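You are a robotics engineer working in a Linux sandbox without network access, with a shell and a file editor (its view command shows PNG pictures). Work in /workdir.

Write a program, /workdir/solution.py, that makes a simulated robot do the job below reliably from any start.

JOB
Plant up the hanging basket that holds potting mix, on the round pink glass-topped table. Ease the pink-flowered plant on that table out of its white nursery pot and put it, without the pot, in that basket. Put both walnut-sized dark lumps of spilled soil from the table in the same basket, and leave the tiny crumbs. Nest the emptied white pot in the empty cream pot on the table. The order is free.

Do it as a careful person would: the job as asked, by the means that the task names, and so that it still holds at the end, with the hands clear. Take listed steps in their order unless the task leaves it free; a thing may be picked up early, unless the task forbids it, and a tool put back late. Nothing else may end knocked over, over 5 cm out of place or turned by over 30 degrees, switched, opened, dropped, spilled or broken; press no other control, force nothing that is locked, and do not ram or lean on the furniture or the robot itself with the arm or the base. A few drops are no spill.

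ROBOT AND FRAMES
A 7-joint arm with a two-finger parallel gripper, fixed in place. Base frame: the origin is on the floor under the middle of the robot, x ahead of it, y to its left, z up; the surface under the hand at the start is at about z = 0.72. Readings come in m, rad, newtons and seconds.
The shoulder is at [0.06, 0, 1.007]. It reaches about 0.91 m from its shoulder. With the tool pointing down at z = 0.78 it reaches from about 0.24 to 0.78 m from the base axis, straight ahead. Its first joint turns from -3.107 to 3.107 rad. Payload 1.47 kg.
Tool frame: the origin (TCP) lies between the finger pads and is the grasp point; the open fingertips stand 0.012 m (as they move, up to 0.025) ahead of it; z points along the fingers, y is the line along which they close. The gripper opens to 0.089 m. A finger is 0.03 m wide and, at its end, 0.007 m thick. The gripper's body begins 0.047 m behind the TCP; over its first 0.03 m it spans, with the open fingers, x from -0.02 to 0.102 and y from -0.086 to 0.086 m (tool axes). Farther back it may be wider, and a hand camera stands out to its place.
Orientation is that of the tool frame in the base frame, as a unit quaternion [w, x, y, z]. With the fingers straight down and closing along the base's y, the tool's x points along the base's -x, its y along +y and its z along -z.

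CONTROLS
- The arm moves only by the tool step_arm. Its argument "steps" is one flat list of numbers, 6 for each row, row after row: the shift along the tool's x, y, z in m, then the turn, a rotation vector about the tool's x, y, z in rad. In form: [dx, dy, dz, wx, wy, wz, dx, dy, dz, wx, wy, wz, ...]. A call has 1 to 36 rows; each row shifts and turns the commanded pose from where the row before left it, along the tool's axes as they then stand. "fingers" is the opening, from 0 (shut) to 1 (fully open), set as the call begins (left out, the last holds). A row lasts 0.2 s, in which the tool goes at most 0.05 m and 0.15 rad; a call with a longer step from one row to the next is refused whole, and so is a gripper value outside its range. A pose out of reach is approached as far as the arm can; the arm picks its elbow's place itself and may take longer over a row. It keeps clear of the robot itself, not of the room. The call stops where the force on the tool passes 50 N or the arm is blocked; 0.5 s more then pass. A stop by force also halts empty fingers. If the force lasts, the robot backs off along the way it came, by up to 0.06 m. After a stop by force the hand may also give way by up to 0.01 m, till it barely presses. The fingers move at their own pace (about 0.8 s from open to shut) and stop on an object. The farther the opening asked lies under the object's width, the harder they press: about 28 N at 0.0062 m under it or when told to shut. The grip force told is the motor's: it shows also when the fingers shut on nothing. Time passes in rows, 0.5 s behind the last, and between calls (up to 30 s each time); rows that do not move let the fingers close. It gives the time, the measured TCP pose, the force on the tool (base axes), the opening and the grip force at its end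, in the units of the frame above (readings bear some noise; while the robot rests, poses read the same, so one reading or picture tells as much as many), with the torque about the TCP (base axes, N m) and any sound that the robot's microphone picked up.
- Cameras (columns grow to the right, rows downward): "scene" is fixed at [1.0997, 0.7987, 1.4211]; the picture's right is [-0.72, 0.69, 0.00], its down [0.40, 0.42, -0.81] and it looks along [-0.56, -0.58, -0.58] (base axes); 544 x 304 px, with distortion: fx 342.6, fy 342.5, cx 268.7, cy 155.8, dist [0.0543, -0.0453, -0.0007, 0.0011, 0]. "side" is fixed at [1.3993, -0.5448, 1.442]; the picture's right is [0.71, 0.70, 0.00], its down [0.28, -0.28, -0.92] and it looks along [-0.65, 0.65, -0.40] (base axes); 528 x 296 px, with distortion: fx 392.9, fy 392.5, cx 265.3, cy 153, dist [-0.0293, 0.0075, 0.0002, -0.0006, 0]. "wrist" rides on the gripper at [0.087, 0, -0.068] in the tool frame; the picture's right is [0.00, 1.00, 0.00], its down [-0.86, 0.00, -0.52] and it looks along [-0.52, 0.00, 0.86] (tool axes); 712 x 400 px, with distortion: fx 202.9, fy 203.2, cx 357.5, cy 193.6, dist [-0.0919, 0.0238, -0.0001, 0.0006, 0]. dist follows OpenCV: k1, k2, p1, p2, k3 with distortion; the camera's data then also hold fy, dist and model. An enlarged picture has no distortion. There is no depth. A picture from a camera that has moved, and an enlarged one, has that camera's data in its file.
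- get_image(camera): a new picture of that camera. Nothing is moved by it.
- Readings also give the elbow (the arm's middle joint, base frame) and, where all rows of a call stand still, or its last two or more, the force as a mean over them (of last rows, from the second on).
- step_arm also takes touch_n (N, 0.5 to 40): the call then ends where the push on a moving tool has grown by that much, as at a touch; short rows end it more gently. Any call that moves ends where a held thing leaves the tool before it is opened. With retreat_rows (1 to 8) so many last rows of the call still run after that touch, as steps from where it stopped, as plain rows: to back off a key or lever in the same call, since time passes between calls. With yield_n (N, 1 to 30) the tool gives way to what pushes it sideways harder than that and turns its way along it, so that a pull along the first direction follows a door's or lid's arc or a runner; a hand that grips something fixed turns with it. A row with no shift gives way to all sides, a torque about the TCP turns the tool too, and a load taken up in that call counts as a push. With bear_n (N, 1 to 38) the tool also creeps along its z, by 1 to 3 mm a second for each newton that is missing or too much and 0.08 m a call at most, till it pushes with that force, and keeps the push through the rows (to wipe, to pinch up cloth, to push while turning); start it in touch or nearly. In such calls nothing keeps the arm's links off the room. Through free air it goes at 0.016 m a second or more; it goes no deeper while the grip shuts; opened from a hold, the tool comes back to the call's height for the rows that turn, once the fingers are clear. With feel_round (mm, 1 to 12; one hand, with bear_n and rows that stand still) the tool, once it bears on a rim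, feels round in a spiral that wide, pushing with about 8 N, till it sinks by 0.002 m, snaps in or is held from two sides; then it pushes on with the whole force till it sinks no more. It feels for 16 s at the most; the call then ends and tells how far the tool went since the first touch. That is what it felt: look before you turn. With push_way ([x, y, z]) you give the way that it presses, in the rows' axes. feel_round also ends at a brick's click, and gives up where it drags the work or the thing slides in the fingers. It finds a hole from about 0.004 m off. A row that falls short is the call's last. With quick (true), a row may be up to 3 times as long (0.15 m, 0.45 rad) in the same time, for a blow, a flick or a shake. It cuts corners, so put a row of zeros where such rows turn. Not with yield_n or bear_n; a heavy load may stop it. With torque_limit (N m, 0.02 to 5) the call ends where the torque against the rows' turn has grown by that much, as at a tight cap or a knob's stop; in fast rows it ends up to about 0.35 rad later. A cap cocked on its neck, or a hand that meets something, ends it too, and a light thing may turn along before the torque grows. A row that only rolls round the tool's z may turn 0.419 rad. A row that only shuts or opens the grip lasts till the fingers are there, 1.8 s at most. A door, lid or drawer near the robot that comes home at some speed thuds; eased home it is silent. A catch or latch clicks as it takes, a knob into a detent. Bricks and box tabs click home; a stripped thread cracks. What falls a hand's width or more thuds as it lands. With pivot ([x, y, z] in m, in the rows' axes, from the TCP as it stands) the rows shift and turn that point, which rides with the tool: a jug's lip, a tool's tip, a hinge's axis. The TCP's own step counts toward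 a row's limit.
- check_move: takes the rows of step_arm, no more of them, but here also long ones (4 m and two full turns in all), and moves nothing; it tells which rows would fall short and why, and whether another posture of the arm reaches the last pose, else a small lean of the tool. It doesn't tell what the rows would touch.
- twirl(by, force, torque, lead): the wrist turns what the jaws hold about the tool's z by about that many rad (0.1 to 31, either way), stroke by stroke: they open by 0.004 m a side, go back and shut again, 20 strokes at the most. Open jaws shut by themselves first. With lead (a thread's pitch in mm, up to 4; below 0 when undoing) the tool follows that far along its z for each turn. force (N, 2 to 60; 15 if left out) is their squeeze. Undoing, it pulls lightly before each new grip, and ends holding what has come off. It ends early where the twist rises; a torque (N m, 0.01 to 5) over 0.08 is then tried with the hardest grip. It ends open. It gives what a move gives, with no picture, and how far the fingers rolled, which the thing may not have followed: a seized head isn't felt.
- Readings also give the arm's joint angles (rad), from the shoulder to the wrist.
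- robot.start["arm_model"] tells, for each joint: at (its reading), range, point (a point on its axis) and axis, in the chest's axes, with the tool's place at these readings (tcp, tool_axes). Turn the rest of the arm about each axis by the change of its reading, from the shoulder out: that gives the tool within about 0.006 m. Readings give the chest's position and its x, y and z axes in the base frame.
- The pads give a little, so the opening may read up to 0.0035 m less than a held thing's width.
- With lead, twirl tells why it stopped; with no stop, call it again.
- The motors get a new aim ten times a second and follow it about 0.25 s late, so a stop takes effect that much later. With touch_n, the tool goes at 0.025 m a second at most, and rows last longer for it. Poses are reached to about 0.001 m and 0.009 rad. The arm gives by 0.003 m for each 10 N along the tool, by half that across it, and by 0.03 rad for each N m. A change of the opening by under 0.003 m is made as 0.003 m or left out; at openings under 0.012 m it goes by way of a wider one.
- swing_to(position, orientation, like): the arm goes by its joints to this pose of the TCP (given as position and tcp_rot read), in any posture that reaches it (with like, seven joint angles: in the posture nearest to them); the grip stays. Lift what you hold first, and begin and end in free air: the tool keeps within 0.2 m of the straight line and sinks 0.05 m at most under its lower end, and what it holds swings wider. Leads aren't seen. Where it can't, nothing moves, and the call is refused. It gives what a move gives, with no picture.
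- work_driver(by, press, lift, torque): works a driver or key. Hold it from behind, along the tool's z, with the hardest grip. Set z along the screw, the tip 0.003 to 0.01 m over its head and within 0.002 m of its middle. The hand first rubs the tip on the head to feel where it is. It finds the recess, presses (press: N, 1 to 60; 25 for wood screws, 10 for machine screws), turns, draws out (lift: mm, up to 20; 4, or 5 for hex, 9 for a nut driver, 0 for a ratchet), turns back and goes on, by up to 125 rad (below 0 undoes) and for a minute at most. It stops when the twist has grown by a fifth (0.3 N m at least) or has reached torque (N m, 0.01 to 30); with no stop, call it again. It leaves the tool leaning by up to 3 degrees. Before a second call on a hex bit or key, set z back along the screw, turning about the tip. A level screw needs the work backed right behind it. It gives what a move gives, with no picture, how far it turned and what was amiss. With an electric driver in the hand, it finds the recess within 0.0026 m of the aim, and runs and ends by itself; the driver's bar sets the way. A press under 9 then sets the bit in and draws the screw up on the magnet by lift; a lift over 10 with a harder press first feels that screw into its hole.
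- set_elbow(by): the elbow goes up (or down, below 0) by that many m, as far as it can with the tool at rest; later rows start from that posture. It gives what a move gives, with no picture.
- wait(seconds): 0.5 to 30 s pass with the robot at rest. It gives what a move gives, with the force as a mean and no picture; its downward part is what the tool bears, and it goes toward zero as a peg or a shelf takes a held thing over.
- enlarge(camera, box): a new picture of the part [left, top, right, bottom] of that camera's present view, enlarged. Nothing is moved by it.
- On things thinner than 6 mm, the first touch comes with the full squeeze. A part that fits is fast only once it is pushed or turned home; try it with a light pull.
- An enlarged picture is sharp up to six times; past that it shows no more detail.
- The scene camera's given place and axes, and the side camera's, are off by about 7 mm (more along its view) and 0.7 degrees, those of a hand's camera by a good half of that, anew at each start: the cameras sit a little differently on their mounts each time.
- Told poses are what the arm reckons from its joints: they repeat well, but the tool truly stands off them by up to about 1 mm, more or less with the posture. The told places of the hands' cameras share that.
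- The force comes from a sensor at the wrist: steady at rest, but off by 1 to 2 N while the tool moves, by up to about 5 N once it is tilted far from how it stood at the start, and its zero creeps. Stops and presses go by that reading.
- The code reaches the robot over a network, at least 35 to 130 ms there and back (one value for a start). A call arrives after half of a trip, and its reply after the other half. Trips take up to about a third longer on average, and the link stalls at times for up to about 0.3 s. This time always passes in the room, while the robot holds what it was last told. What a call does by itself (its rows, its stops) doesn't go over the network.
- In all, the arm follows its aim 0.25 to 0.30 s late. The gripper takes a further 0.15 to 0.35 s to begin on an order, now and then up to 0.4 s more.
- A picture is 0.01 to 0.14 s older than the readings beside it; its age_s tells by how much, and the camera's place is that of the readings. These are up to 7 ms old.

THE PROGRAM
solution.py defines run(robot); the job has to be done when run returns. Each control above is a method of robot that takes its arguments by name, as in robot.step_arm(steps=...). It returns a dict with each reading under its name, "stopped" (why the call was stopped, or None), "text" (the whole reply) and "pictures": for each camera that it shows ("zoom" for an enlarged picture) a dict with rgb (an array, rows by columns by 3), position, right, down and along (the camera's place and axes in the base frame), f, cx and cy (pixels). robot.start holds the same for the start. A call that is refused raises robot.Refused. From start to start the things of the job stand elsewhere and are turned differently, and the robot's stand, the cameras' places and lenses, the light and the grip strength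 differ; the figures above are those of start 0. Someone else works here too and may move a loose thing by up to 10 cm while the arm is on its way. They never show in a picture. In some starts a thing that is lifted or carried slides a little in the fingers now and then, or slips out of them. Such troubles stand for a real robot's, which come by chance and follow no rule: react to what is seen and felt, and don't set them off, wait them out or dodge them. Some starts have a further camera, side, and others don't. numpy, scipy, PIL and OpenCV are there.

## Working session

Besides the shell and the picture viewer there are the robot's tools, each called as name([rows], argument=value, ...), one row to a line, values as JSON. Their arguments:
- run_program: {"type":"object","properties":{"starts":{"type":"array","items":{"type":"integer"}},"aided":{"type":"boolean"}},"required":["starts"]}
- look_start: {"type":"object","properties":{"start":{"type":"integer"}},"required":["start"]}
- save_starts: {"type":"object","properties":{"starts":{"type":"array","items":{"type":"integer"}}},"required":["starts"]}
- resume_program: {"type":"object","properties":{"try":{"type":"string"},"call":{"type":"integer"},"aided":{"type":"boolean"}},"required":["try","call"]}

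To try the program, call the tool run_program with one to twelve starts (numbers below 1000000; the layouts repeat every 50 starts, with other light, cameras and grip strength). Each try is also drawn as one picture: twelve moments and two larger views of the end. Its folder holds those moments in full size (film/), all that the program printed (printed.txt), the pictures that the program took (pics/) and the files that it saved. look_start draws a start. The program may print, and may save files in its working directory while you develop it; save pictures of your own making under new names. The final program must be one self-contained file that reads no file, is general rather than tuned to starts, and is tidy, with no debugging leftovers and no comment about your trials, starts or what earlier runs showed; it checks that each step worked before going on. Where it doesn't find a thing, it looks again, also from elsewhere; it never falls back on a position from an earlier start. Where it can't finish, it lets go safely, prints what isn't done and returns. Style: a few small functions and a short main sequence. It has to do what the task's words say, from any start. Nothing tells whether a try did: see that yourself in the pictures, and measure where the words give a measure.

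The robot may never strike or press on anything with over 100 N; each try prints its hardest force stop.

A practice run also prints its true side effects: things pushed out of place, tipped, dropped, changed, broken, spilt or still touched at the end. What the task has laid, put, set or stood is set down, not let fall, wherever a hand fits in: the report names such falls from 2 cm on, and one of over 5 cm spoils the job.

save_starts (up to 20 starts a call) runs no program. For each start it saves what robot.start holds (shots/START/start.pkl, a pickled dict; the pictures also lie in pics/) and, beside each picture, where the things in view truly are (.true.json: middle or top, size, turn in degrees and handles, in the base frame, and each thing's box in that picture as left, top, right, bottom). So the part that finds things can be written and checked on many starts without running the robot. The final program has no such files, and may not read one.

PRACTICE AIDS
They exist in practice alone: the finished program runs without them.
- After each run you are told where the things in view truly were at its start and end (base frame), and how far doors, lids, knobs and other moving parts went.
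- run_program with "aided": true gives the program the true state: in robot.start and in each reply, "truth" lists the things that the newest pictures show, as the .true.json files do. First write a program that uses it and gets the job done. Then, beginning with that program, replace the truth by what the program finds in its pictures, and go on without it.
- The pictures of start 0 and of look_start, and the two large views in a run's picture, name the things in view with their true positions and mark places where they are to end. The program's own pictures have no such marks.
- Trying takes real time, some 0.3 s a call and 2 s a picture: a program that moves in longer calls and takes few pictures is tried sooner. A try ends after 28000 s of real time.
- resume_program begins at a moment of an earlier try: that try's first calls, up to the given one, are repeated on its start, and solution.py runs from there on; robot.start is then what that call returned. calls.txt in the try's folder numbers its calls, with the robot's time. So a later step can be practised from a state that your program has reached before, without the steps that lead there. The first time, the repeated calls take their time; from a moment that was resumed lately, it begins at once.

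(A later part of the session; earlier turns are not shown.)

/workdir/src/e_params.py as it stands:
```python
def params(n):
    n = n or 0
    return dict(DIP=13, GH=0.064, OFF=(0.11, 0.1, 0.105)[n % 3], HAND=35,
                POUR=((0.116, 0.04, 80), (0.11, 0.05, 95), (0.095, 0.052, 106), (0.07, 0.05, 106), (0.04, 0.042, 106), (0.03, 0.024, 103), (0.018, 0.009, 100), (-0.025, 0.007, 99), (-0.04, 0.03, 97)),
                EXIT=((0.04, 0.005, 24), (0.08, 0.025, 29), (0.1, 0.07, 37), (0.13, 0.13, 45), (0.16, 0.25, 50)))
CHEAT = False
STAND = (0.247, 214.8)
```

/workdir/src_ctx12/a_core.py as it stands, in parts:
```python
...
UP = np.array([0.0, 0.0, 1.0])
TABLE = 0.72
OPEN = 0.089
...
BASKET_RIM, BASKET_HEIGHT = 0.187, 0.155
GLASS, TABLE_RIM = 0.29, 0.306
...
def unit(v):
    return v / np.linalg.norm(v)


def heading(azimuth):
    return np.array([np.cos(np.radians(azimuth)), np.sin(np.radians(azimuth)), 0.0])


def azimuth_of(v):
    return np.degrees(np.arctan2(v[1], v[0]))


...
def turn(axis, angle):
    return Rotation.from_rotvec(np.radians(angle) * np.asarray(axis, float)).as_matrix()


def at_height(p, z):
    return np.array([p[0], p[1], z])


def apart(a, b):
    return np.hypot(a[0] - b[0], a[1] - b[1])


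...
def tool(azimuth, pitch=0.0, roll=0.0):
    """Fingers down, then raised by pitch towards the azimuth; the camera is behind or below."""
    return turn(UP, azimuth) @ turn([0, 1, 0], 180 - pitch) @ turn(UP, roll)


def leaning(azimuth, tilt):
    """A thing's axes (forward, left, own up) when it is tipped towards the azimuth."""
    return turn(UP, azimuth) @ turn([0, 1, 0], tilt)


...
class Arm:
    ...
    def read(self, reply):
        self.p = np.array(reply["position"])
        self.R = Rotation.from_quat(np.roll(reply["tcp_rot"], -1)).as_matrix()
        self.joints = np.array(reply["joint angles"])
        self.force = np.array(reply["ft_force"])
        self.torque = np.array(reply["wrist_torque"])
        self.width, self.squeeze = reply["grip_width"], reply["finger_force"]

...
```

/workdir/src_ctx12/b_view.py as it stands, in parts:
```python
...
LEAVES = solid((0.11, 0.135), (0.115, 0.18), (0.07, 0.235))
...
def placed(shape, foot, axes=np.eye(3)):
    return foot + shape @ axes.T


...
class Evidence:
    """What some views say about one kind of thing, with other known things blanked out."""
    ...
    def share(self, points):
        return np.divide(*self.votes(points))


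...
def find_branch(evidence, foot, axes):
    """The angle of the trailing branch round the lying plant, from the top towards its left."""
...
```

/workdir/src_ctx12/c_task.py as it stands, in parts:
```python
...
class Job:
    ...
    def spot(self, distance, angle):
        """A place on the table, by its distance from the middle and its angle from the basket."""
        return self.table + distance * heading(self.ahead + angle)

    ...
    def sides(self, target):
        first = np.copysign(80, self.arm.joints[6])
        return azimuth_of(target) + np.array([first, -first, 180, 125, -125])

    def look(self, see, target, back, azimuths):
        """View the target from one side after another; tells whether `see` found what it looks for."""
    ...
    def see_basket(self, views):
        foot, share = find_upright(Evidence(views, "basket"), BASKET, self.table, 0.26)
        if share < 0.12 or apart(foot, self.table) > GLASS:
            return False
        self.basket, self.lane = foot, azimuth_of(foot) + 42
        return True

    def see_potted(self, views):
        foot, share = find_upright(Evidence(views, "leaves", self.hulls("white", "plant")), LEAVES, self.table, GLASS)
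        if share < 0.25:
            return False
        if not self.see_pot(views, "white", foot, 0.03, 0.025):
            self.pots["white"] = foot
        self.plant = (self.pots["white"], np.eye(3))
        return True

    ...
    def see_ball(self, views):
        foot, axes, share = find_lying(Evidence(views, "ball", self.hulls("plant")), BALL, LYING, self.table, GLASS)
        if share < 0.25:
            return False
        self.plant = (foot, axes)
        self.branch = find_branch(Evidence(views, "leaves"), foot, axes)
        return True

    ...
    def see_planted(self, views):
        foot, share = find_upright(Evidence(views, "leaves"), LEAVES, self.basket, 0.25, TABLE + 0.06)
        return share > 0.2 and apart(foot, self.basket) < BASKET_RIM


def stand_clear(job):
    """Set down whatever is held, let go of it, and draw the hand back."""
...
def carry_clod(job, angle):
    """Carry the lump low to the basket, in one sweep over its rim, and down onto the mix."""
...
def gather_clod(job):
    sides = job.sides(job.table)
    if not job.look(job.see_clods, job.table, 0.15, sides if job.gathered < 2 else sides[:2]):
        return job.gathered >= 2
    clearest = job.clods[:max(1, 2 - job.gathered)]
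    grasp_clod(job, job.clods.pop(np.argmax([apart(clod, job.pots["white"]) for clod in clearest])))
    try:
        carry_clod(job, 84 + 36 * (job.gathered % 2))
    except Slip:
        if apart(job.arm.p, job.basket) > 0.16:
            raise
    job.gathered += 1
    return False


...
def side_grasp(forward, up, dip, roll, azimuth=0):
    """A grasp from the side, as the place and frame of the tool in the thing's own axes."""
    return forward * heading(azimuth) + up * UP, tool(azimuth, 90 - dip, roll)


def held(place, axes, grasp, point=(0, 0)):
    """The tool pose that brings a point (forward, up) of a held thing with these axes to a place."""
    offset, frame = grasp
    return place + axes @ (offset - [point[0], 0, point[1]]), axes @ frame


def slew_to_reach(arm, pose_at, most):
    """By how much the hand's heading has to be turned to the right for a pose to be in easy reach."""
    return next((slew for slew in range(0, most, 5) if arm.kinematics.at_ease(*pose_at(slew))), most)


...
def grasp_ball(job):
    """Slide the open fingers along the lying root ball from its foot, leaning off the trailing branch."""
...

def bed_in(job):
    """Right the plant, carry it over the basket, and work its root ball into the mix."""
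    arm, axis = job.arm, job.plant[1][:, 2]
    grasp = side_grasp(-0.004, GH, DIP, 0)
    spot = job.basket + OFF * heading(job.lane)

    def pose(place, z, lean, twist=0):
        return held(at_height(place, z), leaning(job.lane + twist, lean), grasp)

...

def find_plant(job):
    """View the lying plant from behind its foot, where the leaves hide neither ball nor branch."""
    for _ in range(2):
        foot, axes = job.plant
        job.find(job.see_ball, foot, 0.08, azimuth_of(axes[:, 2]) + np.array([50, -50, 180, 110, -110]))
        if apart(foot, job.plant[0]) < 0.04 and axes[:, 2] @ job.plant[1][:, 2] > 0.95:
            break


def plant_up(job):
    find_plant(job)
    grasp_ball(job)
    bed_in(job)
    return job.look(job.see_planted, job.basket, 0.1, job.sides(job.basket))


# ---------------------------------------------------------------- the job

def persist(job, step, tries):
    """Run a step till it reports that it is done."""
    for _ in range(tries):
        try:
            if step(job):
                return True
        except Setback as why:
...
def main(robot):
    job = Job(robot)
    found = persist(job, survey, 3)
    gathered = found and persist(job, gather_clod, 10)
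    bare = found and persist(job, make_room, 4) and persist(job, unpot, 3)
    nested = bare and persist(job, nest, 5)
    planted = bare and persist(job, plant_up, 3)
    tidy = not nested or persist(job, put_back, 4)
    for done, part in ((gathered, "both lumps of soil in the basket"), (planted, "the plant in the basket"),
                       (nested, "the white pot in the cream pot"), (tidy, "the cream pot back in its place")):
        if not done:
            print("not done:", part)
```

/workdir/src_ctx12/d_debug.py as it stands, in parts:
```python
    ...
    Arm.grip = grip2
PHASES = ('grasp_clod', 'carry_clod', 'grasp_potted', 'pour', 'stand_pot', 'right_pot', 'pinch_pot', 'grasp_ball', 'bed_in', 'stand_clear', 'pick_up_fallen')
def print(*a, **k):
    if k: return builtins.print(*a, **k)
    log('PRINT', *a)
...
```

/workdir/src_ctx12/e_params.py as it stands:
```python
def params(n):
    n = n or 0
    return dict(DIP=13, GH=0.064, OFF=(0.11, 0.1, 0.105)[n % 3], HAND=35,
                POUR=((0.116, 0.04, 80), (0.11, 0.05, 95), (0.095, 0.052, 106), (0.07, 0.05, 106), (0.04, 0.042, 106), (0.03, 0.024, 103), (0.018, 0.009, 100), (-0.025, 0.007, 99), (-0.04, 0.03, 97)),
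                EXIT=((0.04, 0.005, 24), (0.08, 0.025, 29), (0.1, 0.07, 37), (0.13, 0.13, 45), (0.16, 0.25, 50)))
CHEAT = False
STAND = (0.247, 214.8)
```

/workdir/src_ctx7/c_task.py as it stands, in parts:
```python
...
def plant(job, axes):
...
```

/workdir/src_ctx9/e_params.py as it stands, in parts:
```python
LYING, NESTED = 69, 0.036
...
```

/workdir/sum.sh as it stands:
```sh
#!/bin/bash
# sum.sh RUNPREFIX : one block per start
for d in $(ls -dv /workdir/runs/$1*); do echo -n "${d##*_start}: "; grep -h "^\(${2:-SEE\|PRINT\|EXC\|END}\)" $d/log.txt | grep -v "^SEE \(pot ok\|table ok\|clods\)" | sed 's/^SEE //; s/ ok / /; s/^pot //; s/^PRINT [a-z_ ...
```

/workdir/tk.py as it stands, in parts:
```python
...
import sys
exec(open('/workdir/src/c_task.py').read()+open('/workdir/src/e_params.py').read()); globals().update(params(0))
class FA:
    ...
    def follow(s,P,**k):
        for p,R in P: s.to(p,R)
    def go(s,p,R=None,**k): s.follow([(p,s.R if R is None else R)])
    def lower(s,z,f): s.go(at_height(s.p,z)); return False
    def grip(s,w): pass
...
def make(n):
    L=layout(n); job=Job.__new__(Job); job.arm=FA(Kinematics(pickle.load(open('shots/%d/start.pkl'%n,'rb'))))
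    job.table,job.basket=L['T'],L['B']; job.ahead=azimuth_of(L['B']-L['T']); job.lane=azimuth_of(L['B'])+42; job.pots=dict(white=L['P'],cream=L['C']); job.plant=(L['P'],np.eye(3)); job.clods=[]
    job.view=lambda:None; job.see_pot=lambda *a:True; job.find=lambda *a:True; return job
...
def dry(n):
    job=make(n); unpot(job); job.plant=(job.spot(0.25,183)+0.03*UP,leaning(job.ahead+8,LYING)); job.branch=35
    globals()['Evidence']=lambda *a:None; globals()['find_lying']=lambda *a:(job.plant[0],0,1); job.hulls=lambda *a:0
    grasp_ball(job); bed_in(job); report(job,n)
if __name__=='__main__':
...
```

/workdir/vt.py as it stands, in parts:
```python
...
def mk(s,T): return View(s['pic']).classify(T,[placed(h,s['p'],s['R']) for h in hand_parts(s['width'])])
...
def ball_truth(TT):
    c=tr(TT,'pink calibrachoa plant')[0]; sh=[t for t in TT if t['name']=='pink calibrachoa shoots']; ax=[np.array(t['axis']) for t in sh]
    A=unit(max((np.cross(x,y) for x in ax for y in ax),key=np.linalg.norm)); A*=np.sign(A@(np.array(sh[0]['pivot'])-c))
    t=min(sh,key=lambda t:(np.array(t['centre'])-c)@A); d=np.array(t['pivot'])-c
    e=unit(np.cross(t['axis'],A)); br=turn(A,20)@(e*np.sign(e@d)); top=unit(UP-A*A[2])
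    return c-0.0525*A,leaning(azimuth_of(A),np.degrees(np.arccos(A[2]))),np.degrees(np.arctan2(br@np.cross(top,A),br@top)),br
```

```bash
cd /workdir; python3 - <<'E'
s=open('src/c_task.py').read()
a=s.index('def bed_in(job):'); b=s.index('def find_plant(job):')
s=s[:a]+'''def planting_pose(job, reach, z, left=7):
    """The hand holding the plant with its foot beyond the basket's middle, leaning towards its branch."""
    forward = heading(job.lane)
    axes = turn(forward, -left * np.sign(job.branch)) @ leaning(job.lane, 6)
    return held(at_height(job.basket + reach * forward, z), axes, side_grasp(-0.004, GH, DIP, 0))


def carry_plant(job):
    """Right the plant and carry it over the rim of the basket."""
    arm, (_, axes) = job.arm, job.plant
    start, R, hinge = arm.p, arm.R, unit(np.cross(axes[:, 2], UP))
    back = -0.05 * heading(azimuth_of(axes[:, 2]))
    over, level = planting_pose(job, 0.121, 0.905, 0)
    try:
        arm.follow([(start + 0.1 * s * UP + min(4 * s, 1) * back, turn(hinge, s * LYING) @ R)
                    for s in np.linspace(0, 0.95, 16)[1:]])
        arm.follow([(at_height(job.spot(0.12, 195), over[2]), level), (over, level)], step=0.025)
        arm.go(*planting_pose(job, 0.121, 0.85), step=0.012, sweep=0.06)
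    finally:
        job.plant = (at_height(arm.p, TABLE), axes)


def bed_in(job):
    """Rock the root ball down into the mix, drawing it back as its foot slides down the slope."""
    arm, reach = job.arm, 0.121
    load = arm.load()
    arm.lower(planting_pose(job, reach, 0.8)[0][2], 2.5)
    z = arm.p[2] - planting_pose(job, reach, 0)[0][2]
    for _ in range(9):
        if z > 0.8 and load + arm.force[2] < 11:
            z, reach = z - 0.005, reach - 0.003
        p, R = planting_pose(job, reach, z)
        arm.follow([(p, R @ turn(UP, roll)) for roll in (4, -4, 4, -4, 0)], sweep=0.07)


def leave_plant(job):
    """Open the fingers, turn them off the branch, and back out from under the leaves."""
    arm = job.arm
    arm.grip(OPEN)
    start, R = arm.p, arm.R
    away = 14 - slew_to_reach(arm, lambda by: (start, turn(UP, 14 - by) @ R), 10) if job.branch > 0 else 0
    with suppress(Setback):
        arm.go(start, turn(UP, away) @ R, sweep=0.06)
    arm.follow([(start - back * heading(job.lane + away) + rise * UP, tool(job.lane + away, 90 - dip))
                for back, rise, dip in EXIT], step=0.007, sweep=0.05)


'''+s[b:]
a=s.index('def plant_up(job):'); b=s.index('# ---------------------------------------------------------------- the job')
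s=s[:a]+'''def plant_up(job):
    if apart(job.plant[0], job.basket) < BASKET_RIM and job.look(job.see_planted, job.basket, 0.1, job.sides(job.basket)):
        return True
    find_plant(job)
    grasp_ball(job)
    carry_plant(job)
    try:
        bed_in(job)
    except Setback as why:
        print("bed_in:", why)
    leave_plant(job)
    return False


'''+s[b:]
s=s.replace("persist(job, plant_up, 3)","persist(job, plant_up, 5)")
s=s.replace("azimuth_of(foot) + 42","azimuth_of(foot) + 28").replace("carry_clod(job, 84 + 36","carry_clod(job, 98 + 36")
s=s.replace("""        if share < 0.25:
            return False
        self.plant = (foot, axes)
        self.branch = find_branch(Evidence(views, "leaves"), foot, axes)
""","""        leaves = Evidence(views, "leaves")
        if share < 0.25 or apart(foot, self.table) > TABLE_RIM + 0.03 or leaves.share(placed(LEAVES, foot, axes)) < 0.15:
            return False
        self.plant = (foot, axes)
        self.branch = find_branch(leaves, foot, axes)
""")
s=s.replace("apart(foot, self.basket) < BASKET_RIM\n\n\ndef stand_clear","apart(foot, self.basket) < BASKET_RIM + 0.06\n\n\ndef stand_clear")
open('src/c_task.py','w').write(s)
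s=open('src/e_params.py').read()
import re
s=s.replace(" OFF=(0.11, 0.1, 0.105)[n % 3],","")
s=re.sub(r"EXIT=.*\)\n","EXIT=((0.03, 0.004, 22), (0.06, 0.014, 26), (0.09, 0.035, 30), (0.115, 0.075, 37), (0.14, 0.13, 45), (0.16, 0.25, 50)))\n",s,1)
open('src/e_params.py','w').write(s)
s=open('src/d_debug.py').read()
s=s.replace("'bed_in', 'stand_clear'","'carry_plant', 'bed_in', 'leave_plant', 'stand_clear'")
open('src/d_debug.py','w').write(s)
E
cat src/e_params.py | tail -4; sed -i 's/grasp_ball(job); bed_in(job)/grasp_ball(job); carry_plant(job); bed_in(job); leave_plant(job)/; s/+42; job.pots/+28; job.pots/' tk.py; python3 tk.py | sed 's/grasp_pot.*grasp_bal/grasp_bal/'
cat > ta.py <<'E'
from vt import *
import glob
out=[]
for f in sorted(glob.glob('runs/10[234]*/snap*see_ball.pkl'))[::3]:
    s=pickle.load(open(f,'rb'))
    try: foot,axes,_,_=ball_truth(s['truth'])
    except Exception: continue
    out.append((Evidence([mk(s,s['table'])],'leaves').share(placed(LEAVES,foot,axes)),apart(foot,s['table']),axes[2,2]))
o=np.array(out); print(np.sort(o[:,0]).round(2),o[:,1].max())
E
python3 ta.py
```

```text
                POUR=((0.116, 0.04, 80), (0.11, 0.05, 95), (0.095, 0.052, 106), (0.07, 0.05, 106), (0.04, 0.042, 106), (0.03, 0.024, 103), (0.018, 0.009, 100), (-0.025, 0.007, 99), (-0.04, 0.03, 97)),
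                EXIT=((0.03, 0.004, 22), (0.06, 0.014, 26), (0.09, 0.035, 30), (0.115, 0.075, 37), (0.14, 0.13, 45), (0.16, 0.25, 50)))
CHEAT = False
STAND = (0.247, 214.8)
[0.58 0.24] 0 0 0 0 0 grasp_bal e0 j4 1.25| carry_pla e0 j4 1.11| bed_in e0 j4 1.07| leave_pla e0 j4 1.02|
[0.54 0.34] 0 0 0 5 1 grasp_bal e0 j4 1.52| carry_pla e0 j4 0.85| bed_in e0 j4 0.79| leave_pla e0 j4 0.75|
[0.51 0.31] 0 0 0 0 3 grasp_bal e0 j4 1.68| carry_pla e0 j4 1.21| bed_in e0 j4 1.18| leave_pla e0 j4 1.15|
[0.54 0.27] 0 0 0 0 5 grasp_bal e0 j4 1.48| carry_pla e0 j4 1.17| bed_in e0 j4 1.14| leave_pla e0 j4 1.10|
[0.58 0.31] 0 0 0 10 6 grasp_bal e0 j4 1.33| carry_pla e0 j4 0.78| bed_in e0 j4 0.71| leave_pla e0 j4 0.70|
[0.61 0.27] 0 5 5 10 34 grasp_bal e0 j4 1.05| carry_pla e0 j4 0.67| bed_in e0 j4 0.57| leave_pla e0 j4 0.55|
[0.34 0.53] 5 15 15 0 37 grasp_bal e0 j4 1.32| carry_pla e0 j4 0.97| bed_in e0 j4 0.92| leave_pla e0 j4 0.88|
[0.   0.01 0.38 0.46 0.47 0.49 0.5  0.5  0.51 0.53 0.53 0.54 0.54 0.56 0.56 0.56 0.56 0.56 0.57 0.57 0.57 0.58 0.58 0.58 0.58 0.58 0.6  0.63 0.64] 0.2825489220046211<stdin>:84: DeprecationWarning: 'count' is passed as positional argument
```

```bash
cd /workdir && ./b.sh a_core.py b_view.py c_task.py e_params.py d_debug.py
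```

```text
(no output)
```

run_program(starts=[34,38,41,45,46,47,48,49], aided=true)

```text
start 34: the program ran to its end; ended at 344 s after 190 calls; force stops 0; side effects: none; picture: runs/112_start34/film.png
truly, at the start (base frame, m): pink calibrachoa plant middle [0.449, 0.193, 0.776], turned -45.0 degrees; planted hanging basket middle [0.714, 0.415, 0.798], turned -35.0 degrees; soil clod middle [0.559, 0.05, 0.736], turned 139.0 degrees; soil clod middle [0.59, 0.123, 0.732], turned 10.0 degrees; pink calibrachoa nursery pot middle [0.448, 0.193, 0.781], turned -165.0 degrees; spare nursery pot middle [0.742, 0.092, 0.781], turned -45.0 degrees; plant label middle [0.452, 0.409, 0.89], turned 51.0 degrees; plant food jar lid middle [0.43, 0.428, 0.88], turned -39.0 degrees; pink calibrachoa shoots middle [0.447, 0.256, 0.901], turned to 0.2 degrees (shut 0.0, open -50.0); pink calibrachoa shoots middle [0.378, 0.202, 0.874], turned to 0.2 degrees (shut 0.0, open -50.0); pink calibrachoa shoots middle [0.509, 0.189, 0.904], turned to 0.1 degrees (shut 0.0, open -50.0); plant food jar middle [0.43, 0.428, 0.803], turned -39.0 degrees; pink calibrachoa shoots middle [0.454, 0.132, 0.896], turned to 0.1 degrees (shut 0.0, open -50.0); basket hanger cord middle [0.533, 0.427, 0.723]; basket hanger hook middle [0.516, 0.51, 0.723], turned 15.0 degrees
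truly, at the end (base frame, m): pink calibrachoa plant middle [0.757, 0.49, 0.849], turned -77.0 degrees; planted hanging basket middle [0.714, 0.415, 0.798], turned -35.0 degrees; soil clod middle [0.639, 0.446, 0.8], turned 137.0 degrees; soil clod middle [0.641, 0.417, 0.807], turned -13.0 degrees; pink calibrachoa nursery pot middle [0.739, 0.091, 0.817], turned 171.0 degrees; spare nursery pot middle [0.739, 0.091, 0.781], turned -44.0 degrees; plant label middle [0.452, 0.409, 0.89], turned 51.0 degrees; plant food jar lid middle [0.43, 0.428, 0.88], turned -39.0 degrees; pink calibrachoa shoots middle [0.719, 0.435, 0.966], turned to -0.3 degrees (shut 0.0, open -50.0); pink calibrachoa shoots middle [0.699, 0.531, 0.95], turned to -7.6 degrees (shut 0.0, open -50.0); pink calibrachoa shoots middle [0.796, 0.454, 0.98], turned to 0.5 degrees (shut 0.0, open -50.0); plant food jar middle [0.43, 0.428, 0.803], turned -39.0 degrees; pink calibrachoa shoots middle [0.78, 0.545, 0.976], turned to 0.9 degrees (shut 0.0, open -50.0); basket hanger cord middle [0.533, 0.427, 0.723]; basket hanger hook middle [0.516, 0.51, 0.723], turned 15.0 degrees; soil crumb middle [0.417, 0.255, 0.725], turned -45.0 degrees
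truly, parts that move: pink calibrachoa shoots turns from 0 (shut) to -50 (open) degrees: 0.2 at the start, 0.2 to 0.2 on the way, 0.2 at the end; pink calibrachoa shoots turns from 0 (shut) to -50 (open) degrees: 0.2 at the start, 0.2 to 0.2 on the way, 0.2 at the end; pink calibrachoa shoots turns from 0 (shut) to -50 (open) degrees: 0.1 at the start, 0.1 to 0.1 on the way, 0.1 at the end; pink calibrachoa shoots turns from 0 (shut) to -50 (open) degrees: 0.1 at the start, 0.1 to 0.1 on the way, 0.1 at the end; pink calibrachoa shoots turns from 0 (shut) to -50 (open) degrees: 0.1 at the start, 0.1 to 0.1 on the way, 0.1 at the end; pink calibrachoa shoots turns from 0 (shut) to -50 (open) degrees: 0.1 at the start, 0.1 to 0.1 on the way, 0.1 at the end; pink calibrachoa shoots turns from 0 (shut) to -50 (open) degrees: 0.2 at the start, 0.2 to 0.2 on the way, 0.2 at the end; pink calibrachoa shoots turns from 0 (shut) to -50 (open) degrees: 0.2 at the start, 0.2 to 0.2 on the way, 0.2 at the end

start 38: the program ran to its end; ended at 357 s after 198 calls; force stops 0; side effects: none; picture: runs/112_start38/film.png
truly, at the start (base frame, m): pink calibrachoa plant middle [0.413, 0.229, 0.776], turned -45.0 degrees; planted hanging basket middle [0.679, 0.45, 0.798], turned -35.0 degrees; soil clod middle [0.481, 0.11, 0.736], turned -20.0 degrees; soil clod middle [0.619, 0.042, 0.732], turned 71.0 degrees; pink calibrachoa nursery pot middle [0.413, 0.229, 0.781], turned -165.0 degrees; spare nursery pot middle [0.707, 0.128, 0.781], turned -45.0 degrees; pink calibrachoa shoots middle [0.419, 0.167, 0.896], turned to 0.1 degrees (shut 0.0, open -50.0); pink calibrachoa shoots middle [0.473, 0.225, 0.904], turned to 0.1 degrees (shut 0.0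, open -50.0); pink calibrachoa shoots middle [0.343, 0.237, 0.874], turned to 0.2 degrees (shut 0.0, open -50.0); pink calibrachoa shoots middle [0.411, 0.292, 0.901], turned to 0.2 degrees (shut 0.0, open -50.0); plant label middle [0.417, 0.444, 0.89], turned 51.0 degrees; plant food jar lid middle [0.395, 0.464, 0.88], turned -39.0 degrees
truly, at the end (base frame, m): pink calibrachoa plant middle [0.736, 0.543, 0.844], turned -57.0 degrees; planted hanging basket middle [0.679, 0.45, 0.798], turned -35.0 degrees; soil clod middle [0.634, 0.427, 0.819], turned 3.0 degrees; soil clod middle [0.599, 0.481, 0.796], turned 148.0 degrees; pink calibrachoa nursery pot middle [0.707, 0.129, 0.818], turned 167.0 degrees; spare nursery pot middle [0.707, 0.129, 0.781], turned -45.0 degrees; plant label middle [0.417, 0.444, 0.89], turned 51.0 degrees; plant food jar lid middle [0.395, 0.464, 0.88], turned -39.0 degrees; pink calibrachoa shoots middle [0.703, 0.603, 0.945], turned to -4.9 degrees (shut 0.0, open -50.0); pink calibrachoa shoots middle [0.763, 0.527, 0.975], turned to -0.3 degrees (shut 0.0, open -50.0); plant food jar middle [0.395, 0.464, 0.803], turned -39.0 degrees; basket hanger cord middle [0.498, 0.462, 0.723]; basket hanger hook middle [0.481, 0.545, 0.723], turned 15.0 degrees; pink calibrachoa shoots middle [0.828, 0.567, 0.949], turned to 0.6 degrees (shut 0.0, open -50.0); pink calibrachoa shoots middle [0.78, 0.644, 0.931], turned to 0.9 degrees (shut 0.0, open -50.0); soil crumb middle [0.381, 0.289, 0.725], turned -46.0 degrees
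truly, parts that move: pink calibrachoa shoots turns from 0 (shut) to -50 (open) degrees: 0.1 at the start, 0.1 to 0.1 on the way, 0.1 at the end; pink calibrachoa shoots turns from 0 (shut) to -50 (open) degrees: 0.1 at the start, 0.1 to 0.1 on the way, 0.1 at the end; pink calibrachoa shoots turns from 0 (shut) to -50 (open) degrees: 0.2 at the start, 0.2 to 0.2 on the way, 0.2 at the end; pink calibrachoa shoots turns from 0 (shut) to -50 (open) degrees: 0.2 at the start, 0.2 to 0.2 on the way, 0.2 at the end; pink calibrachoa shoots turns from 0 (shut) to -50 (open) degrees: -8.1 at the start, -8.1 to -8.1 on the way, -8.1 at the end; pink calibrachoa shoots turns from 0 (shut) to -50 (open) degrees: 0.1 at the start, 0.1 to 0.1 on the way, 0.1 at the end; pink calibrachoa shoots turns from 0 (shut) to -50 (open) degrees: 0.2 at the start, 0.2 to 0.2 on the way, 0.2 at the end; pink calibrachoa shoots turns from 0 (shut) to -50 (open) degrees: 0.2 at the start, 0.2 to 0.2 on the way, 0.2 at the end

start 41: the program ran to its end; ended at 333 s after 190 calls; force stops 0; side effects: none; picture: runs/112_start41/film.png
truly, at the start (base frame, m): pink calibrachoa plant middle [0.449, 0.193, 0.776], turned -45.0 degrees; planted hanging basket middle [0.714, 0.415, 0.798], turned -35.0 degrees; soil clod middle [0.595, 0.075, 0.736], turned 112.0 degrees; soil clod middle [0.59, 0.174, 0.732], turned 177.0 degrees; pink calibrachoa nursery pot middle [0.448, 0.193, 0.781], turned -165.0 degrees; spare nursery pot middle [0.742, 0.092, 0.781], turned -45.0 degrees; pink calibrachoa shoots middle [0.447, 0.256, 0.901], turned to 0.2 degrees (shut 0.0, open -50.0); pink calibrachoa shoots middle [0.509, 0.189, 0.904], turned to 0.1 degrees (shut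 0.0, open -50.0); pink calibrachoa shoots middle [0.454, 0.132, 0.896], turned to 0.1 degrees (shut 0.0, open -50.0); pink calibrachoa shoots middle [0.378, 0.202, 0.874], turned to 0.2 degrees (shut 0.0, open -50.0); plant label middle [0.452, 0.409, 0.89], turned 51.0 degrees; plant food jar lid middle [0.43, 0.428, 0.88], turned -39.0 degrees; plant food jar middle [0.43, 0.428, 0.803], turned -39.0 degrees; soil crumb middle [0.374, 0.34, 0.724], turned -45.0 degrees; basket hanger cord middle [0.533, 0.427, 0.723]
truly, at the end (base frame, m): pink calibrachoa plant middle [0.76, 0.502, 0.848], turned -69.0 degrees; planted hanging basket middle [0.714, 0.415, 0.798], turned -35.0 degrees; soil clod middle [0.636, 0.44, 0.802], turned 140.0 degrees; soil clod middle [0.647, 0.415, 0.811], turned -147.0 degrees; pink calibrachoa nursery pot middle [0.744, 0.089, 0.818], turned 161.0 degrees; spare nursery pot middle [0.744, 0.09, 0.781], turned -49.0 degrees; plant label middle [0.452, 0.409, 0.89], turned 51.0 degrees; plant food jar lid middle [0.43, 0.428, 0.88], turned -39.0 degrees; pink calibrachoa shoots middle [0.742, 0.46, 0.974], turned to -0.0 degrees (shut 0.0, open -50.0); pink calibrachoa shoots middle [0.705, 0.551, 0.946], turned to -4.3 degrees (shut 0.0, open -50.0); plant food jar middle [0.43, 0.428, 0.803], turned -39.0 degrees; pink calibrachoa shoots middle [0.816, 0.49, 0.977], turned to 0.5 degrees (shut 0.0, open -50.0); pink calibrachoa shoots middle [0.788, 0.577, 0.963], turned to 0.9 degrees (shut 0.0, open -50.0); basket hanger cord middle [0.533, 0.427, 0.723]; basket hanger hook middle [0.516, 0.51, 0.723], turned 15.0 degrees; soil crumb middle [0.371, 0.307, 0.725], turned -45.0 degrees
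truly, parts that move: pink calibrachoa shoots turns from 0 (shut) to -50 (open) degrees: 0.2 at the start, 0.2 to 0.2 on the way, 0.2 at the end; pink calibrachoa shoots turns from 0 (shut) to -50 (open) degrees: 0.1 at the start, 0.1 to 0.1 on the way, 0.1 at the end; pink calibrachoa shoots turns from 0 (shut) to -50 (open) degrees: 0.1 at the start, 0.1 to 0.1 on the way, 0.1 at the end; pink calibrachoa shoots turns from 0 (shut) to -50 (open) degrees: 0.2 at the start, 0.2 to 0.2 on the way, 0.2 at the end; pink calibrachoa shoots turns from 0 (shut) to -50 (open) degrees: 0.1 at the start, 0.1 to 0.1 on the way, 0.1 at the end; pink calibrachoa shoots turns from 0 (shut) to -50 (open) degrees: 0.1 at the start, 0.1 to 0.1 on the way, 0.1 at the end; pink calibrachoa shoots turns from 0 (shut) to -50 (open) degrees: 0.2 at the start, 0.2 to 0.2 on the way, 0.2 at the end; pink calibrachoa shoots turns from 0 (shut) to -50 (open) degrees: 0.2 at the start, 0.2 to 0.2 on the way, 0.2 at the end

start 45: the program ran to its end; ended at 378 s after 218 calls; force stops 0; side effects: none; picture: runs/112_start45/film.png
truly, at the start (base frame, m): pink calibrachoa plant middle [0.413, 0.229, 0.776], turned -45.0 degrees; planted hanging basket middle [0.679, 0.45, 0.798], turned -35.0 degrees; soil clod middle [0.567, 0.08, 0.736], turned 101.0 degrees; soil clod middle [0.52, 0.158, 0.732], turned -108.0 degrees; pink calibrachoa nursery pot middle [0.413, 0.229, 0.781], turned -165.0 degrees; spare nursery pot middle [0.707, 0.128, 0.781], turned -45.0 degrees; plant label middle [0.417, 0.444, 0.89], turned 51.0 degrees; plant food jar lid middle [0.395, 0.464, 0.88], turned -39.0 degrees; pink calibrachoa shoots middle [0.411, 0.292, 0.901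], turned to 0.2 degrees (shut 0.0, open -50.0); pink calibrachoa shoots middle [0.343, 0.237, 0.874], turned to 0.2 degrees (shut 0.0, open -50.0); pink calibrachoa shoots middle [0.473, 0.225, 0.904], turned to 0.1 degrees (shut 0.0, open -50.0); pink calibrachoa shoots middle [0.419, 0.167, 0.896], turned to 0.1 degrees (shut 0.0, open -50.0); plant food jar middle [0.395, 0.464, 0.803], turned -39.0 degrees; basket hanger cord middle [0.498, 0.462, 0.723]; basket hanger hook middle [0.481, 0.545, 0.723], turned 15.0 degrees
truly, at the end (base frame, m): pink calibrachoa plant middle [0.719, 0.536, 0.847], turned -66.0 degrees; planted hanging basket middle [0.681, 0.452, 0.798], turned -35.0 degrees; soil clod middle [0.604, 0.478, 0.795], turned 156.0 degrees; soil clod middle [0.614, 0.451, 0.808], turned -37.0 degrees; pink calibrachoa nursery pot middle [0.707, 0.126, 0.818], turned 173.0 degrees; spare nursery pot middle [0.707, 0.126, 0.781], turned -43.0 degrees; plant label middle [0.417, 0.444, 0.89], turned 51.0 degrees; plant food jar lid middle [0.395, 0.464, 0.88], turned -39.0 degrees; pink calibrachoa shoots middle [0.7, 0.495, 0.973], turned to 0.4 degrees (shut 0.0, open -50.0); pink calibrachoa shoots middle [0.658, 0.583, 0.942], turned to -4.9 degrees (shut 0.0, open -50.0); plant food jar middle [0.395, 0.464, 0.803], turned -39.0 degrees; pink calibrachoa shoots middle [0.772, 0.53, 0.977], turned to 0.6 degrees (shut 0.0, open -50.0); pink calibrachoa shoots middle [0.738, 0.614, 0.961], turned to 0.7 degrees (shut 0.0, open -50.0); basket hanger cord middle [0.498, 0.462, 0.723]; basket hanger hook middle [0.481, 0.545, 0.723], turned 15.0 degrees; soil crumb middle [0.382, 0.29, 0.725], turned -45.0 degrees
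truly, parts that move: pink calibrachoa shoots turns from 0 (shut) to -50 (open) degrees: 0.2 at the start, 0.2 to 0.2 on the way, 0.2 at the end; pink calibrachoa shoots turns from 0 (shut) to -50 (open) degrees: 0.2 at the start, 0.2 to 0.2 on the way, 0.2 at the end; pink calibrachoa shoots turns from 0 (shut) to -50 (open) degrees: 0.1 at the start, 0.1 to 0.1 on the way, 0.1 at the end; pink calibrachoa shoots turns from 0 (shut) to -50 (open) degrees: 0.1 at the start, -7.7 to 0.1 on the way, -7.7 at the end; pink calibrachoa shoots turns from 0 (shut) to -50 (open) degrees: 0.3 at the start, 0.3 to 0.3 on the way, 0.3 at the end; pink calibrachoa shoots turns from 0 (shut) to -50 (open) degrees: -9.2 at the start, -9.2 to -9.2 on the way, -9.2 at the end; pink calibrachoa shoots turns from 0 (shut) to -50 (open) degrees: 0.2 at the start, 0.2 to 0.2 on the way, 0.2 at the end; pink calibrachoa shoots turns from 0 (shut) to -50 (open) degrees: 0.2 at the start, 0.2 to 0.2 on the way, 0.2 at the end

start 46: the program ran to its end; ended at 349 s after 199 calls; force stops 0; side effects: none; picture: runs/112_start46/film.png
truly, at the start (base frame, m): pink calibrachoa plant middle [0.413, 0.158, 0.776], turned -45.0 degrees; planted hanging basket middle [0.679, 0.379, 0.798], turned -35.0 degrees; soil clod middle [0.58, 0.011, 0.736], turned -18.0 degrees; soil clod middle [0.561, 0.09, 0.732], turned 126.0 degrees; pink calibrachoa nursery pot middle [0.413, 0.158, 0.781], turned -165.0 degrees; spare nursery pot middle [0.707, 0.057, 0.781], turned -45.0 degrees; pink calibrachoa shoots middle [0.419, 0.096, 0.896], turned to 0.1 degrees (shut 0.0, open -50.0); pink calibrachoa shoots middle [0.473, 0.154, 0.904], turned to 0.1 degrees (shut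 0.0, open -50.0); pink calibrachoa shoots middle [0.412, 0.221, 0.901], turned to 0.2 degrees (shut 0.0, open -50.0); pink calibrachoa shoots middle [0.343, 0.167, 0.874], turned to 0.2 degrees (shut 0.0, open -50.0); plant label middle [0.417, 0.374, 0.89], turned 51.0 degrees
truly, at the end (base frame, m): pink calibrachoa plant middle [0.725, 0.459, 0.847], turned -75.0 degrees; planted hanging basket middle [0.679, 0.379, 0.798], turned -35.0 degrees; soil clod middle [0.598, 0.407, 0.8], turned -16.0 degrees; soil clod middle [0.6, 0.382, 0.804], turned -159.0 degrees; pink calibrachoa nursery pot middle [0.705, 0.052, 0.819], turned 173.0 degrees; spare nursery pot middle [0.705, 0.052, 0.781], turned -46.0 degrees; pink calibrachoa shoots middle [0.694, 0.413, 0.97], turned to -0.2 degrees (shut 0.0, open -50.0); plant label middle [0.417, 0.374, 0.89], turned 51.0 degrees; pink calibrachoa shoots middle [0.667, 0.508, 0.942], turned to -3.4 degrees (shut 0.0, open -50.0); plant food jar lid middle [0.395, 0.393, 0.88], turned -39.0 degrees; pink calibrachoa shoots middle [0.77, 0.435, 0.979], turned to 0.7 degrees (shut 0.0, open -50.0); pink calibrachoa shoots middle [0.75, 0.525, 0.968], turned to 0.9 degrees (shut 0.0, open -50.0); plant food jar middle [0.395, 0.393, 0.803], turned -39.0 degrees; basket hanger cord middle [0.498, 0.392, 0.723]; basket hanger hook middle [0.481, 0.474, 0.723], turned 15.0 degrees; soil crumb middle [0.382, 0.219, 0.725], turned -45.0 degrees
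truly, parts that move: pink calibrachoa shoots turns from 0 (shut) to -50 (open) degrees: 0.1 at the start, 0.1 to 0.1 on the way, 0.1 at the end; pink calibrachoa shoots turns from 0 (shut) to -50 (open) degrees: 0.1 at the start, 0.1 to 0.1 on the way, 0.1 at the end; pink calibrachoa shoots turns from 0 (shut) to -50 (open) degrees: 0.2 at the start, 0.2 to 0.2 on the way, 0.2 at the end; pink calibrachoa shoots turns from 0 (shut) to -50 (open) degrees: 0.2 at the start, 0.2 to 0.2 on the way, 0.2 at the end; pink calibrachoa shoots turns from 0 (shut) to -50 (open) degrees: -9.1 at the start, -9.1 to -9.1 on the way, -9.1 at the end; pink calibrachoa shoots turns from 0 (shut) to -50 (open) degrees: 0.2 at the start, 0.2 to 0.2 on the way, 0.2 at the end; pink calibrachoa shoots turns from 0 (shut) to -50 (open) degrees: 0.1 at the start, 0.1 to 0.1 on the way, 0.1 at the end; pink calibrachoa shoots turns from 0 (shut) to -50 (open) degrees: 0.2 at the start, 0.2 to 0.2 on the way, 0.2 at the end

start 47: the program ran to its end; ended at 350 s after 191 calls; force stops 0; side effects: none; picture: runs/112_start47/film.png
truly, at the start (base frame, m): pink calibrachoa plant middle [0.378, 0.193, 0.776], turned -45.0 degrees; planted hanging basket middle [0.643, 0.415, 0.798], turned -35.0 degrees; soil clod middle [0.585, 0.027, 0.736], turned 132.0 degrees; soil clod middle [0.451, 0.101, 0.732], turned -123.0 degrees; pink calibrachoa nursery pot middle [0.378, 0.193, 0.781], turned -165.0 degrees; spare nursery pot middle [0.672, 0.092, 0.781], turned -45.0 degrees; pink calibrachoa shoots middle [0.383, 0.132, 0.896], turned to 0.1 degrees (shut 0.0, open -50.0); pink calibrachoa shoots middle [0.438, 0.189, 0.904], turned to 0.1 degrees (shut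 0.0, open -50.0); pink calibrachoa shoots middle [0.307, 0.202, 0.874], turned to 0.2 degrees (shut 0.0, open -50.0); pink calibrachoa shoots middle [0.376, 0.256, 0.901], turned to 0.2 degrees (shut 0.0, open -50.0)
truly, at the end (base frame, m): pink calibrachoa plant middle [0.692, 0.506, 0.852], turned -71.0 degrees; planted hanging basket middle [0.643, 0.415, 0.798], turned -35.0 degrees; soil clod middle [0.562, 0.447, 0.801], turned -64.0 degrees; soil clod middle [0.58, 0.393, 0.816], turned -14.0 degrees; pink calibrachoa nursery pot middle [0.67, 0.09, 0.818], turned 168.0 degrees; spare nursery pot middle [0.67, 0.09, 0.781], turned -45.0 degrees; pink calibrachoa shoots middle [0.67, 0.455, 0.975], turned to -0.3 degrees (shut 0.0, open -50.0); pink calibrachoa shoots middle [0.632, 0.55, 0.947], turned to -0.4 degrees (shut 0.0, open -50.0); plant label middle [0.382, 0.409, 0.89], turned 51.0 degrees; plant food jar lid middle [0.36, 0.428, 0.88], turned -39.0 degrees; pink calibrachoa shoots middle [0.744, 0.483, 0.981], turned to 0.6 degrees (shut 0.0, open -50.0); pink calibrachoa shoots middle [0.718, 0.571, 0.973], turned to 0.8 degrees (shut 0.0, open -50.0); plant food jar middle [0.36, 0.428, 0.803], turned -39.0 degrees; basket hanger cord middle [0.462, 0.427, 0.723]; basket hanger hook middle [0.445, 0.509, 0.723], turned 15.0 degrees; soil crumb middle [0.346, 0.255, 0.725], turned -45.0 degrees
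truly, parts that move: pink calibrachoa shoots turns from 0 (shut) to -50 (open) degrees: 0.1 at the start, 0.1 to 0.1 on the way, 0.1 at the end; pink calibrachoa shoots turns from 0 (shut) to -50 (open) degrees: 0.1 at the start, 0.1 to 0.1 on the way, 0.1 at the end; pink calibrachoa shoots turns from 0 (shut) to -50 (open) degrees: 0.2 at the start, 0.2 to 0.2 on the way, 0.2 at the end; pink calibrachoa shoots turns from 0 (shut) to -50 (open) degrees: 0.2 at the start, 0.2 to 0.2 on the way, 0.2 at the end; pink calibrachoa shoots turns from 0 (shut) to -50 (open) degrees: -9.3 at the start, -9.3 to -9.3 on the way, -9.3 at the end; pink calibrachoa shoots turns from 0 (shut) to -50 (open) degrees: 0.2 at the start, 0.2 to 0.2 on the way, 0.2 at the end; pink calibrachoa shoots turns from 0 (shut) to -50 (open) degrees: 0.1 at the start, 0.1 to 0.1 on the way, 0.1 at the end; pink calibrachoa shoots turns from 0 (shut) to -50 (open) degrees: 0.2 at the start, 0.2 to 0.2 on the way, 0.2 at the end

start 48: the program ran to its end; ended at 364 s after 198 calls; force stops 0; side effects: none; picture: runs/112_start48/film.png
truly, at the start (base frame, m): pink calibrachoa plant middle [0.413, 0.229, 0.776], turned -45.0 degrees; planted hanging basket middle [0.679, 0.45, 0.798], turned -35.0 degrees; soil clod middle [0.6, 0.069, 0.736], turned -61.0 degrees; soil clod middle [0.526, 0.127, 0.732], turned 30.0 degrees; pink calibrachoa nursery pot middle [0.413, 0.229, 0.781], turned -165.0 degrees; spare nursery pot middle [0.707, 0.128, 0.781], turned -45.0 degrees; pink calibrachoa shoots middle [0.419, 0.167, 0.896], turned to 0.1 degrees (shut 0.0, open -50.0); pink calibrachoa shoots middle [0.473, 0.225, 0.904], turned to 0.1 degrees (shut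 0.0, open -50.0); pink calibrachoa shoots middle [0.343, 0.237, 0.874], turned to 0.2 degrees (shut 0.0, open -50.0); pink calibrachoa shoots middle [0.411, 0.292, 0.901], turned to 0.2 degrees (shut 0.0, open -50.0); plant label middle [0.417, 0.444, 0.89], turned 51.0 degrees; plant food jar lid middle [0.395, 0.464, 0.88], turned -39.0 degrees
truly, at the end (base frame, m): pink calibrachoa plant middle [0.722, 0.542, 0.85], turned -61.0 degrees; planted hanging basket middle [0.679, 0.45, 0.798], turned -35.0 degrees; soil clod middle [0.596, 0.477, 0.807], turned -51.0 degrees; soil clod middle [0.612, 0.445, 0.808], turned 174.0 degrees; pink calibrachoa nursery pot middle [0.705, 0.12, 0.818], turned 165.0 degrees; spare nursery pot middle [0.705, 0.12, 0.781], turned -45.0 degrees; plant label middle [0.417, 0.444, 0.89], turned 51.0 degrees; plant food jar lid middle [0.395, 0.464, 0.88], turned -39.0 degrees; pink calibrachoa shoots middle [0.711, 0.504, 0.979], turned to -0.4 degrees (shut 0.0, open -50.0); pink calibrachoa shoots middle [0.66, 0.586, 0.946], turned to -3.5 degrees (shut 0.0, open -50.0); plant food jar middle [0.395, 0.464, 0.803], turned -39.0 degrees; pink calibrachoa shoots middle [0.78, 0.544, 0.979], turned to 0.4 degrees (shut 0.0, open -50.0); pink calibrachoa shoots middle [0.739, 0.625, 0.962], turned to 0.9 degrees (shut 0.0, open -50.0); basket hanger cord middle [0.498, 0.462, 0.723]; basket hanger hook middle [0.481, 0.545, 0.723], turned 15.0 degrees; soil crumb middle [0.339, 0.375, 0.724], turned -45.0 degrees
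truly, parts that move: pink calibrachoa shoots turns from 0 (shut) to -50 (open) degrees: 0.1 at the start, 0.1 to 0.1 on the way, 0.1 at the end; pink calibrachoa shoots turns from 0 (shut) to -50 (open) degrees: 0.1 at the start, 0.1 to 0.1 on the way, 0.1 at the end; pink calibrachoa shoots turns from 0 (shut) to -50 (open) degrees: 0.2 at the start, 0.2 to 0.2 on the way, 0.2 at the end; pink calibrachoa shoots turns from 0 (shut) to -50 (open) degrees: 0.2 at the start, 0.2 to 0.2 on the way, 0.2 at the end; pink calibrachoa shoots turns from 0 (shut) to -50 (open) degrees: -8.1 at the start, -8.1 to -8.1 on the way, -8.1 at the end; pink calibrachoa shoots turns from 0 (shut) to -50 (open) degrees: 0.2 at the start, 0.2 to 0.2 on the way, 0.2 at the end; pink calibrachoa shoots turns from 0 (shut) to -50 (open) degrees: 0.1 at the start, 0.1 to 0.1 on the way, 0.1 at the end; pink calibrachoa shoots turns from 0 (shut) to -50 (open) degrees: 0.2 at the start, 0.2 to 0.2 on the way, 0.2 at the end

start 49: the program ran to its end; ended at 455 s after 274 calls; force stops 0; side effects: none; picture: runs/112_start49/film.png
truly, at the start (base frame, m): pink calibrachoa plant middle [0.378, 0.193, 0.776], turned -45.0 degrees; planted hanging basket middle [0.644, 0.414, 0.798], turned -35.0 degrees; soil clod middle [0.419, 0.054, 0.736], turned -111.0 degrees; soil clod middle [0.53, 0.132, 0.732], turned 79.0 degrees; pink calibrachoa nursery pot middle [0.378, 0.193, 0.781], turned -165.0 degrees; spare nursery pot middle [0.672, 0.092, 0.781], turned -45.0 degrees; pink calibrachoa shoots middle [0.376, 0.256, 0.901], turned to 0.2 degrees (shut 0.0, open -50.0); pink calibrachoa shoots middle [0.438, 0.189, 0.904], turned to 0.1 degrees (shut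 0.0, open -50.0); pink calibrachoa shoots middle [0.307, 0.202, 0.874], turned to 0.2 degrees (shut 0.0, open -50.0); pink calibrachoa shoots middle [0.384, 0.132, 0.896], turned to 0.1 degrees (shut 0.0, open -50.0); plant label middle [0.382, 0.409, 0.89], turned 51.0 degrees; plant food jar lid middle [0.36, 0.428, 0.88], turned -39.0 degrees; plant food jar middle [0.36, 0.428, 0.803], turned -39.0 degrees; soil crumb middle [0.304, 0.34, 0.724], turned -45.0 degrees; basket hanger cord middle [0.463, 0.427, 0.723]
truly, at the end (base frame, m): pink calibrachoa plant middle [0.681, 0.458, 0.836], turned -49.0 degrees; planted hanging basket middle [0.644, 0.414, 0.798], turned -35.0 degrees; soil clod middle [0.568, 0.409, 0.815], turned -21.0 degrees; soil clod middle [0.561, 0.441, 0.795], turned 114.0 degrees; pink calibrachoa nursery pot middle [0.675, 0.087, 0.818], turned 145.0 degrees; spare nursery pot middle [0.675, 0.087, 0.781], turned -61.0 degrees; pink calibrachoa shoots middle [0.668, 0.329, 0.878], turned to -8.7 degrees (shut 0.0, open -50.0); pink calibrachoa shoots middle [0.734, 0.346, 0.903], turned to 1.1 degrees (shut 0.0, open -50.0); pink calibrachoa shoots middle [0.69, 0.398, 0.963], turned to -1.4 degrees (shut 0.0, open -50.0); pink calibrachoa shoots middle [0.611, 0.401, 0.917], turned to -0.5 degrees (shut 0.0, open -50.0)
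truly, parts that move: pink calibrachoa shoots turns from 0 (shut) to -50 (open) degrees: 0.2 at the start, 0.2 to 0.2 on the way, 0.2 at the end; pink calibrachoa shoots turns from 0 (shut) to -50 (open) degrees: 0.1 at the start, 0.1 to 0.1 on the way, 0.1 at the end; pink calibrachoa shoots turns from 0 (shut) to -50 (open) degrees: 0.2 at the start, 0.2 to 0.2 on the way, 0.2 at the end; pink calibrachoa shoots turns from 0 (shut) to -50 (open) degrees: 0.1 at the start, 0.1 to 0.1 on the way, 0.1 at the end; pink calibrachoa shoots turns from 0 (shut) to -50 (open) degrees: 0.1 at the start, 0.1 to 0.1 on the way, 0.1 at the end; pink calibrachoa shoots turns from 0 (shut) to -50 (open) degrees: 0.1 at the start, 0.1 to 0.1 on the way, 0.1 at the end; pink calibrachoa shoots turns from 0 (shut) to -50 (open) degrees: 0.2 at the start, 0.2 to 0.2 on the way, 0.2 at the end; pink calibrachoa shoots turns from 0 (shut) to -50 (open) degrees: 0.2 at the start, 0.2 to 0.2 on the way, 0.2 at the end
```

```bash
cd /workdir; ./sum.sh 112 'PRINT\|EXC\|END\|SEE planted'; grep -c leant runs/112*/log.txt | paste -sd' '
```

```text
34: planted  0.83 0.45|END tilt 5 [-0.09 -0.    1.  ]
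38: planted  0.82 0.42|END tilt 26 [0.27 0.35 0.9 ]
41: planted  0.94 0.49|END tilt 7 [0.01 0.13 0.99]
45: !the lump is no longer there|planted  0.82 0.47|END tilt 9 [-0.02  0.15  0.99]
46: planted  0.84 0.41|END tilt 5 [-0.05  0.07  1.  ]
47: planted  0.90 0.44|END tilt 3 [-0.    0.06  1.  ]
48: planted  0.96 0.52|END tilt 10 [0.01 0.17 0.98]
49: planted NO  0.96 0.10|planted  0.46|!the pot is no longer there|!the pot is no longer there|END tilt 50 [-0.05 -0.77  0.64]
runs/112_start34/log.txt:0 runs/112_start38/log.txt:0 runs/112_start41/log.txt:0 runs/112_start45/log.txt:0 runs/112_start46/log.txt:0 runs/112_start47/log.txt:0 runs/112_start48/log.txt:0 runs/112_start49/log.txt:0
```

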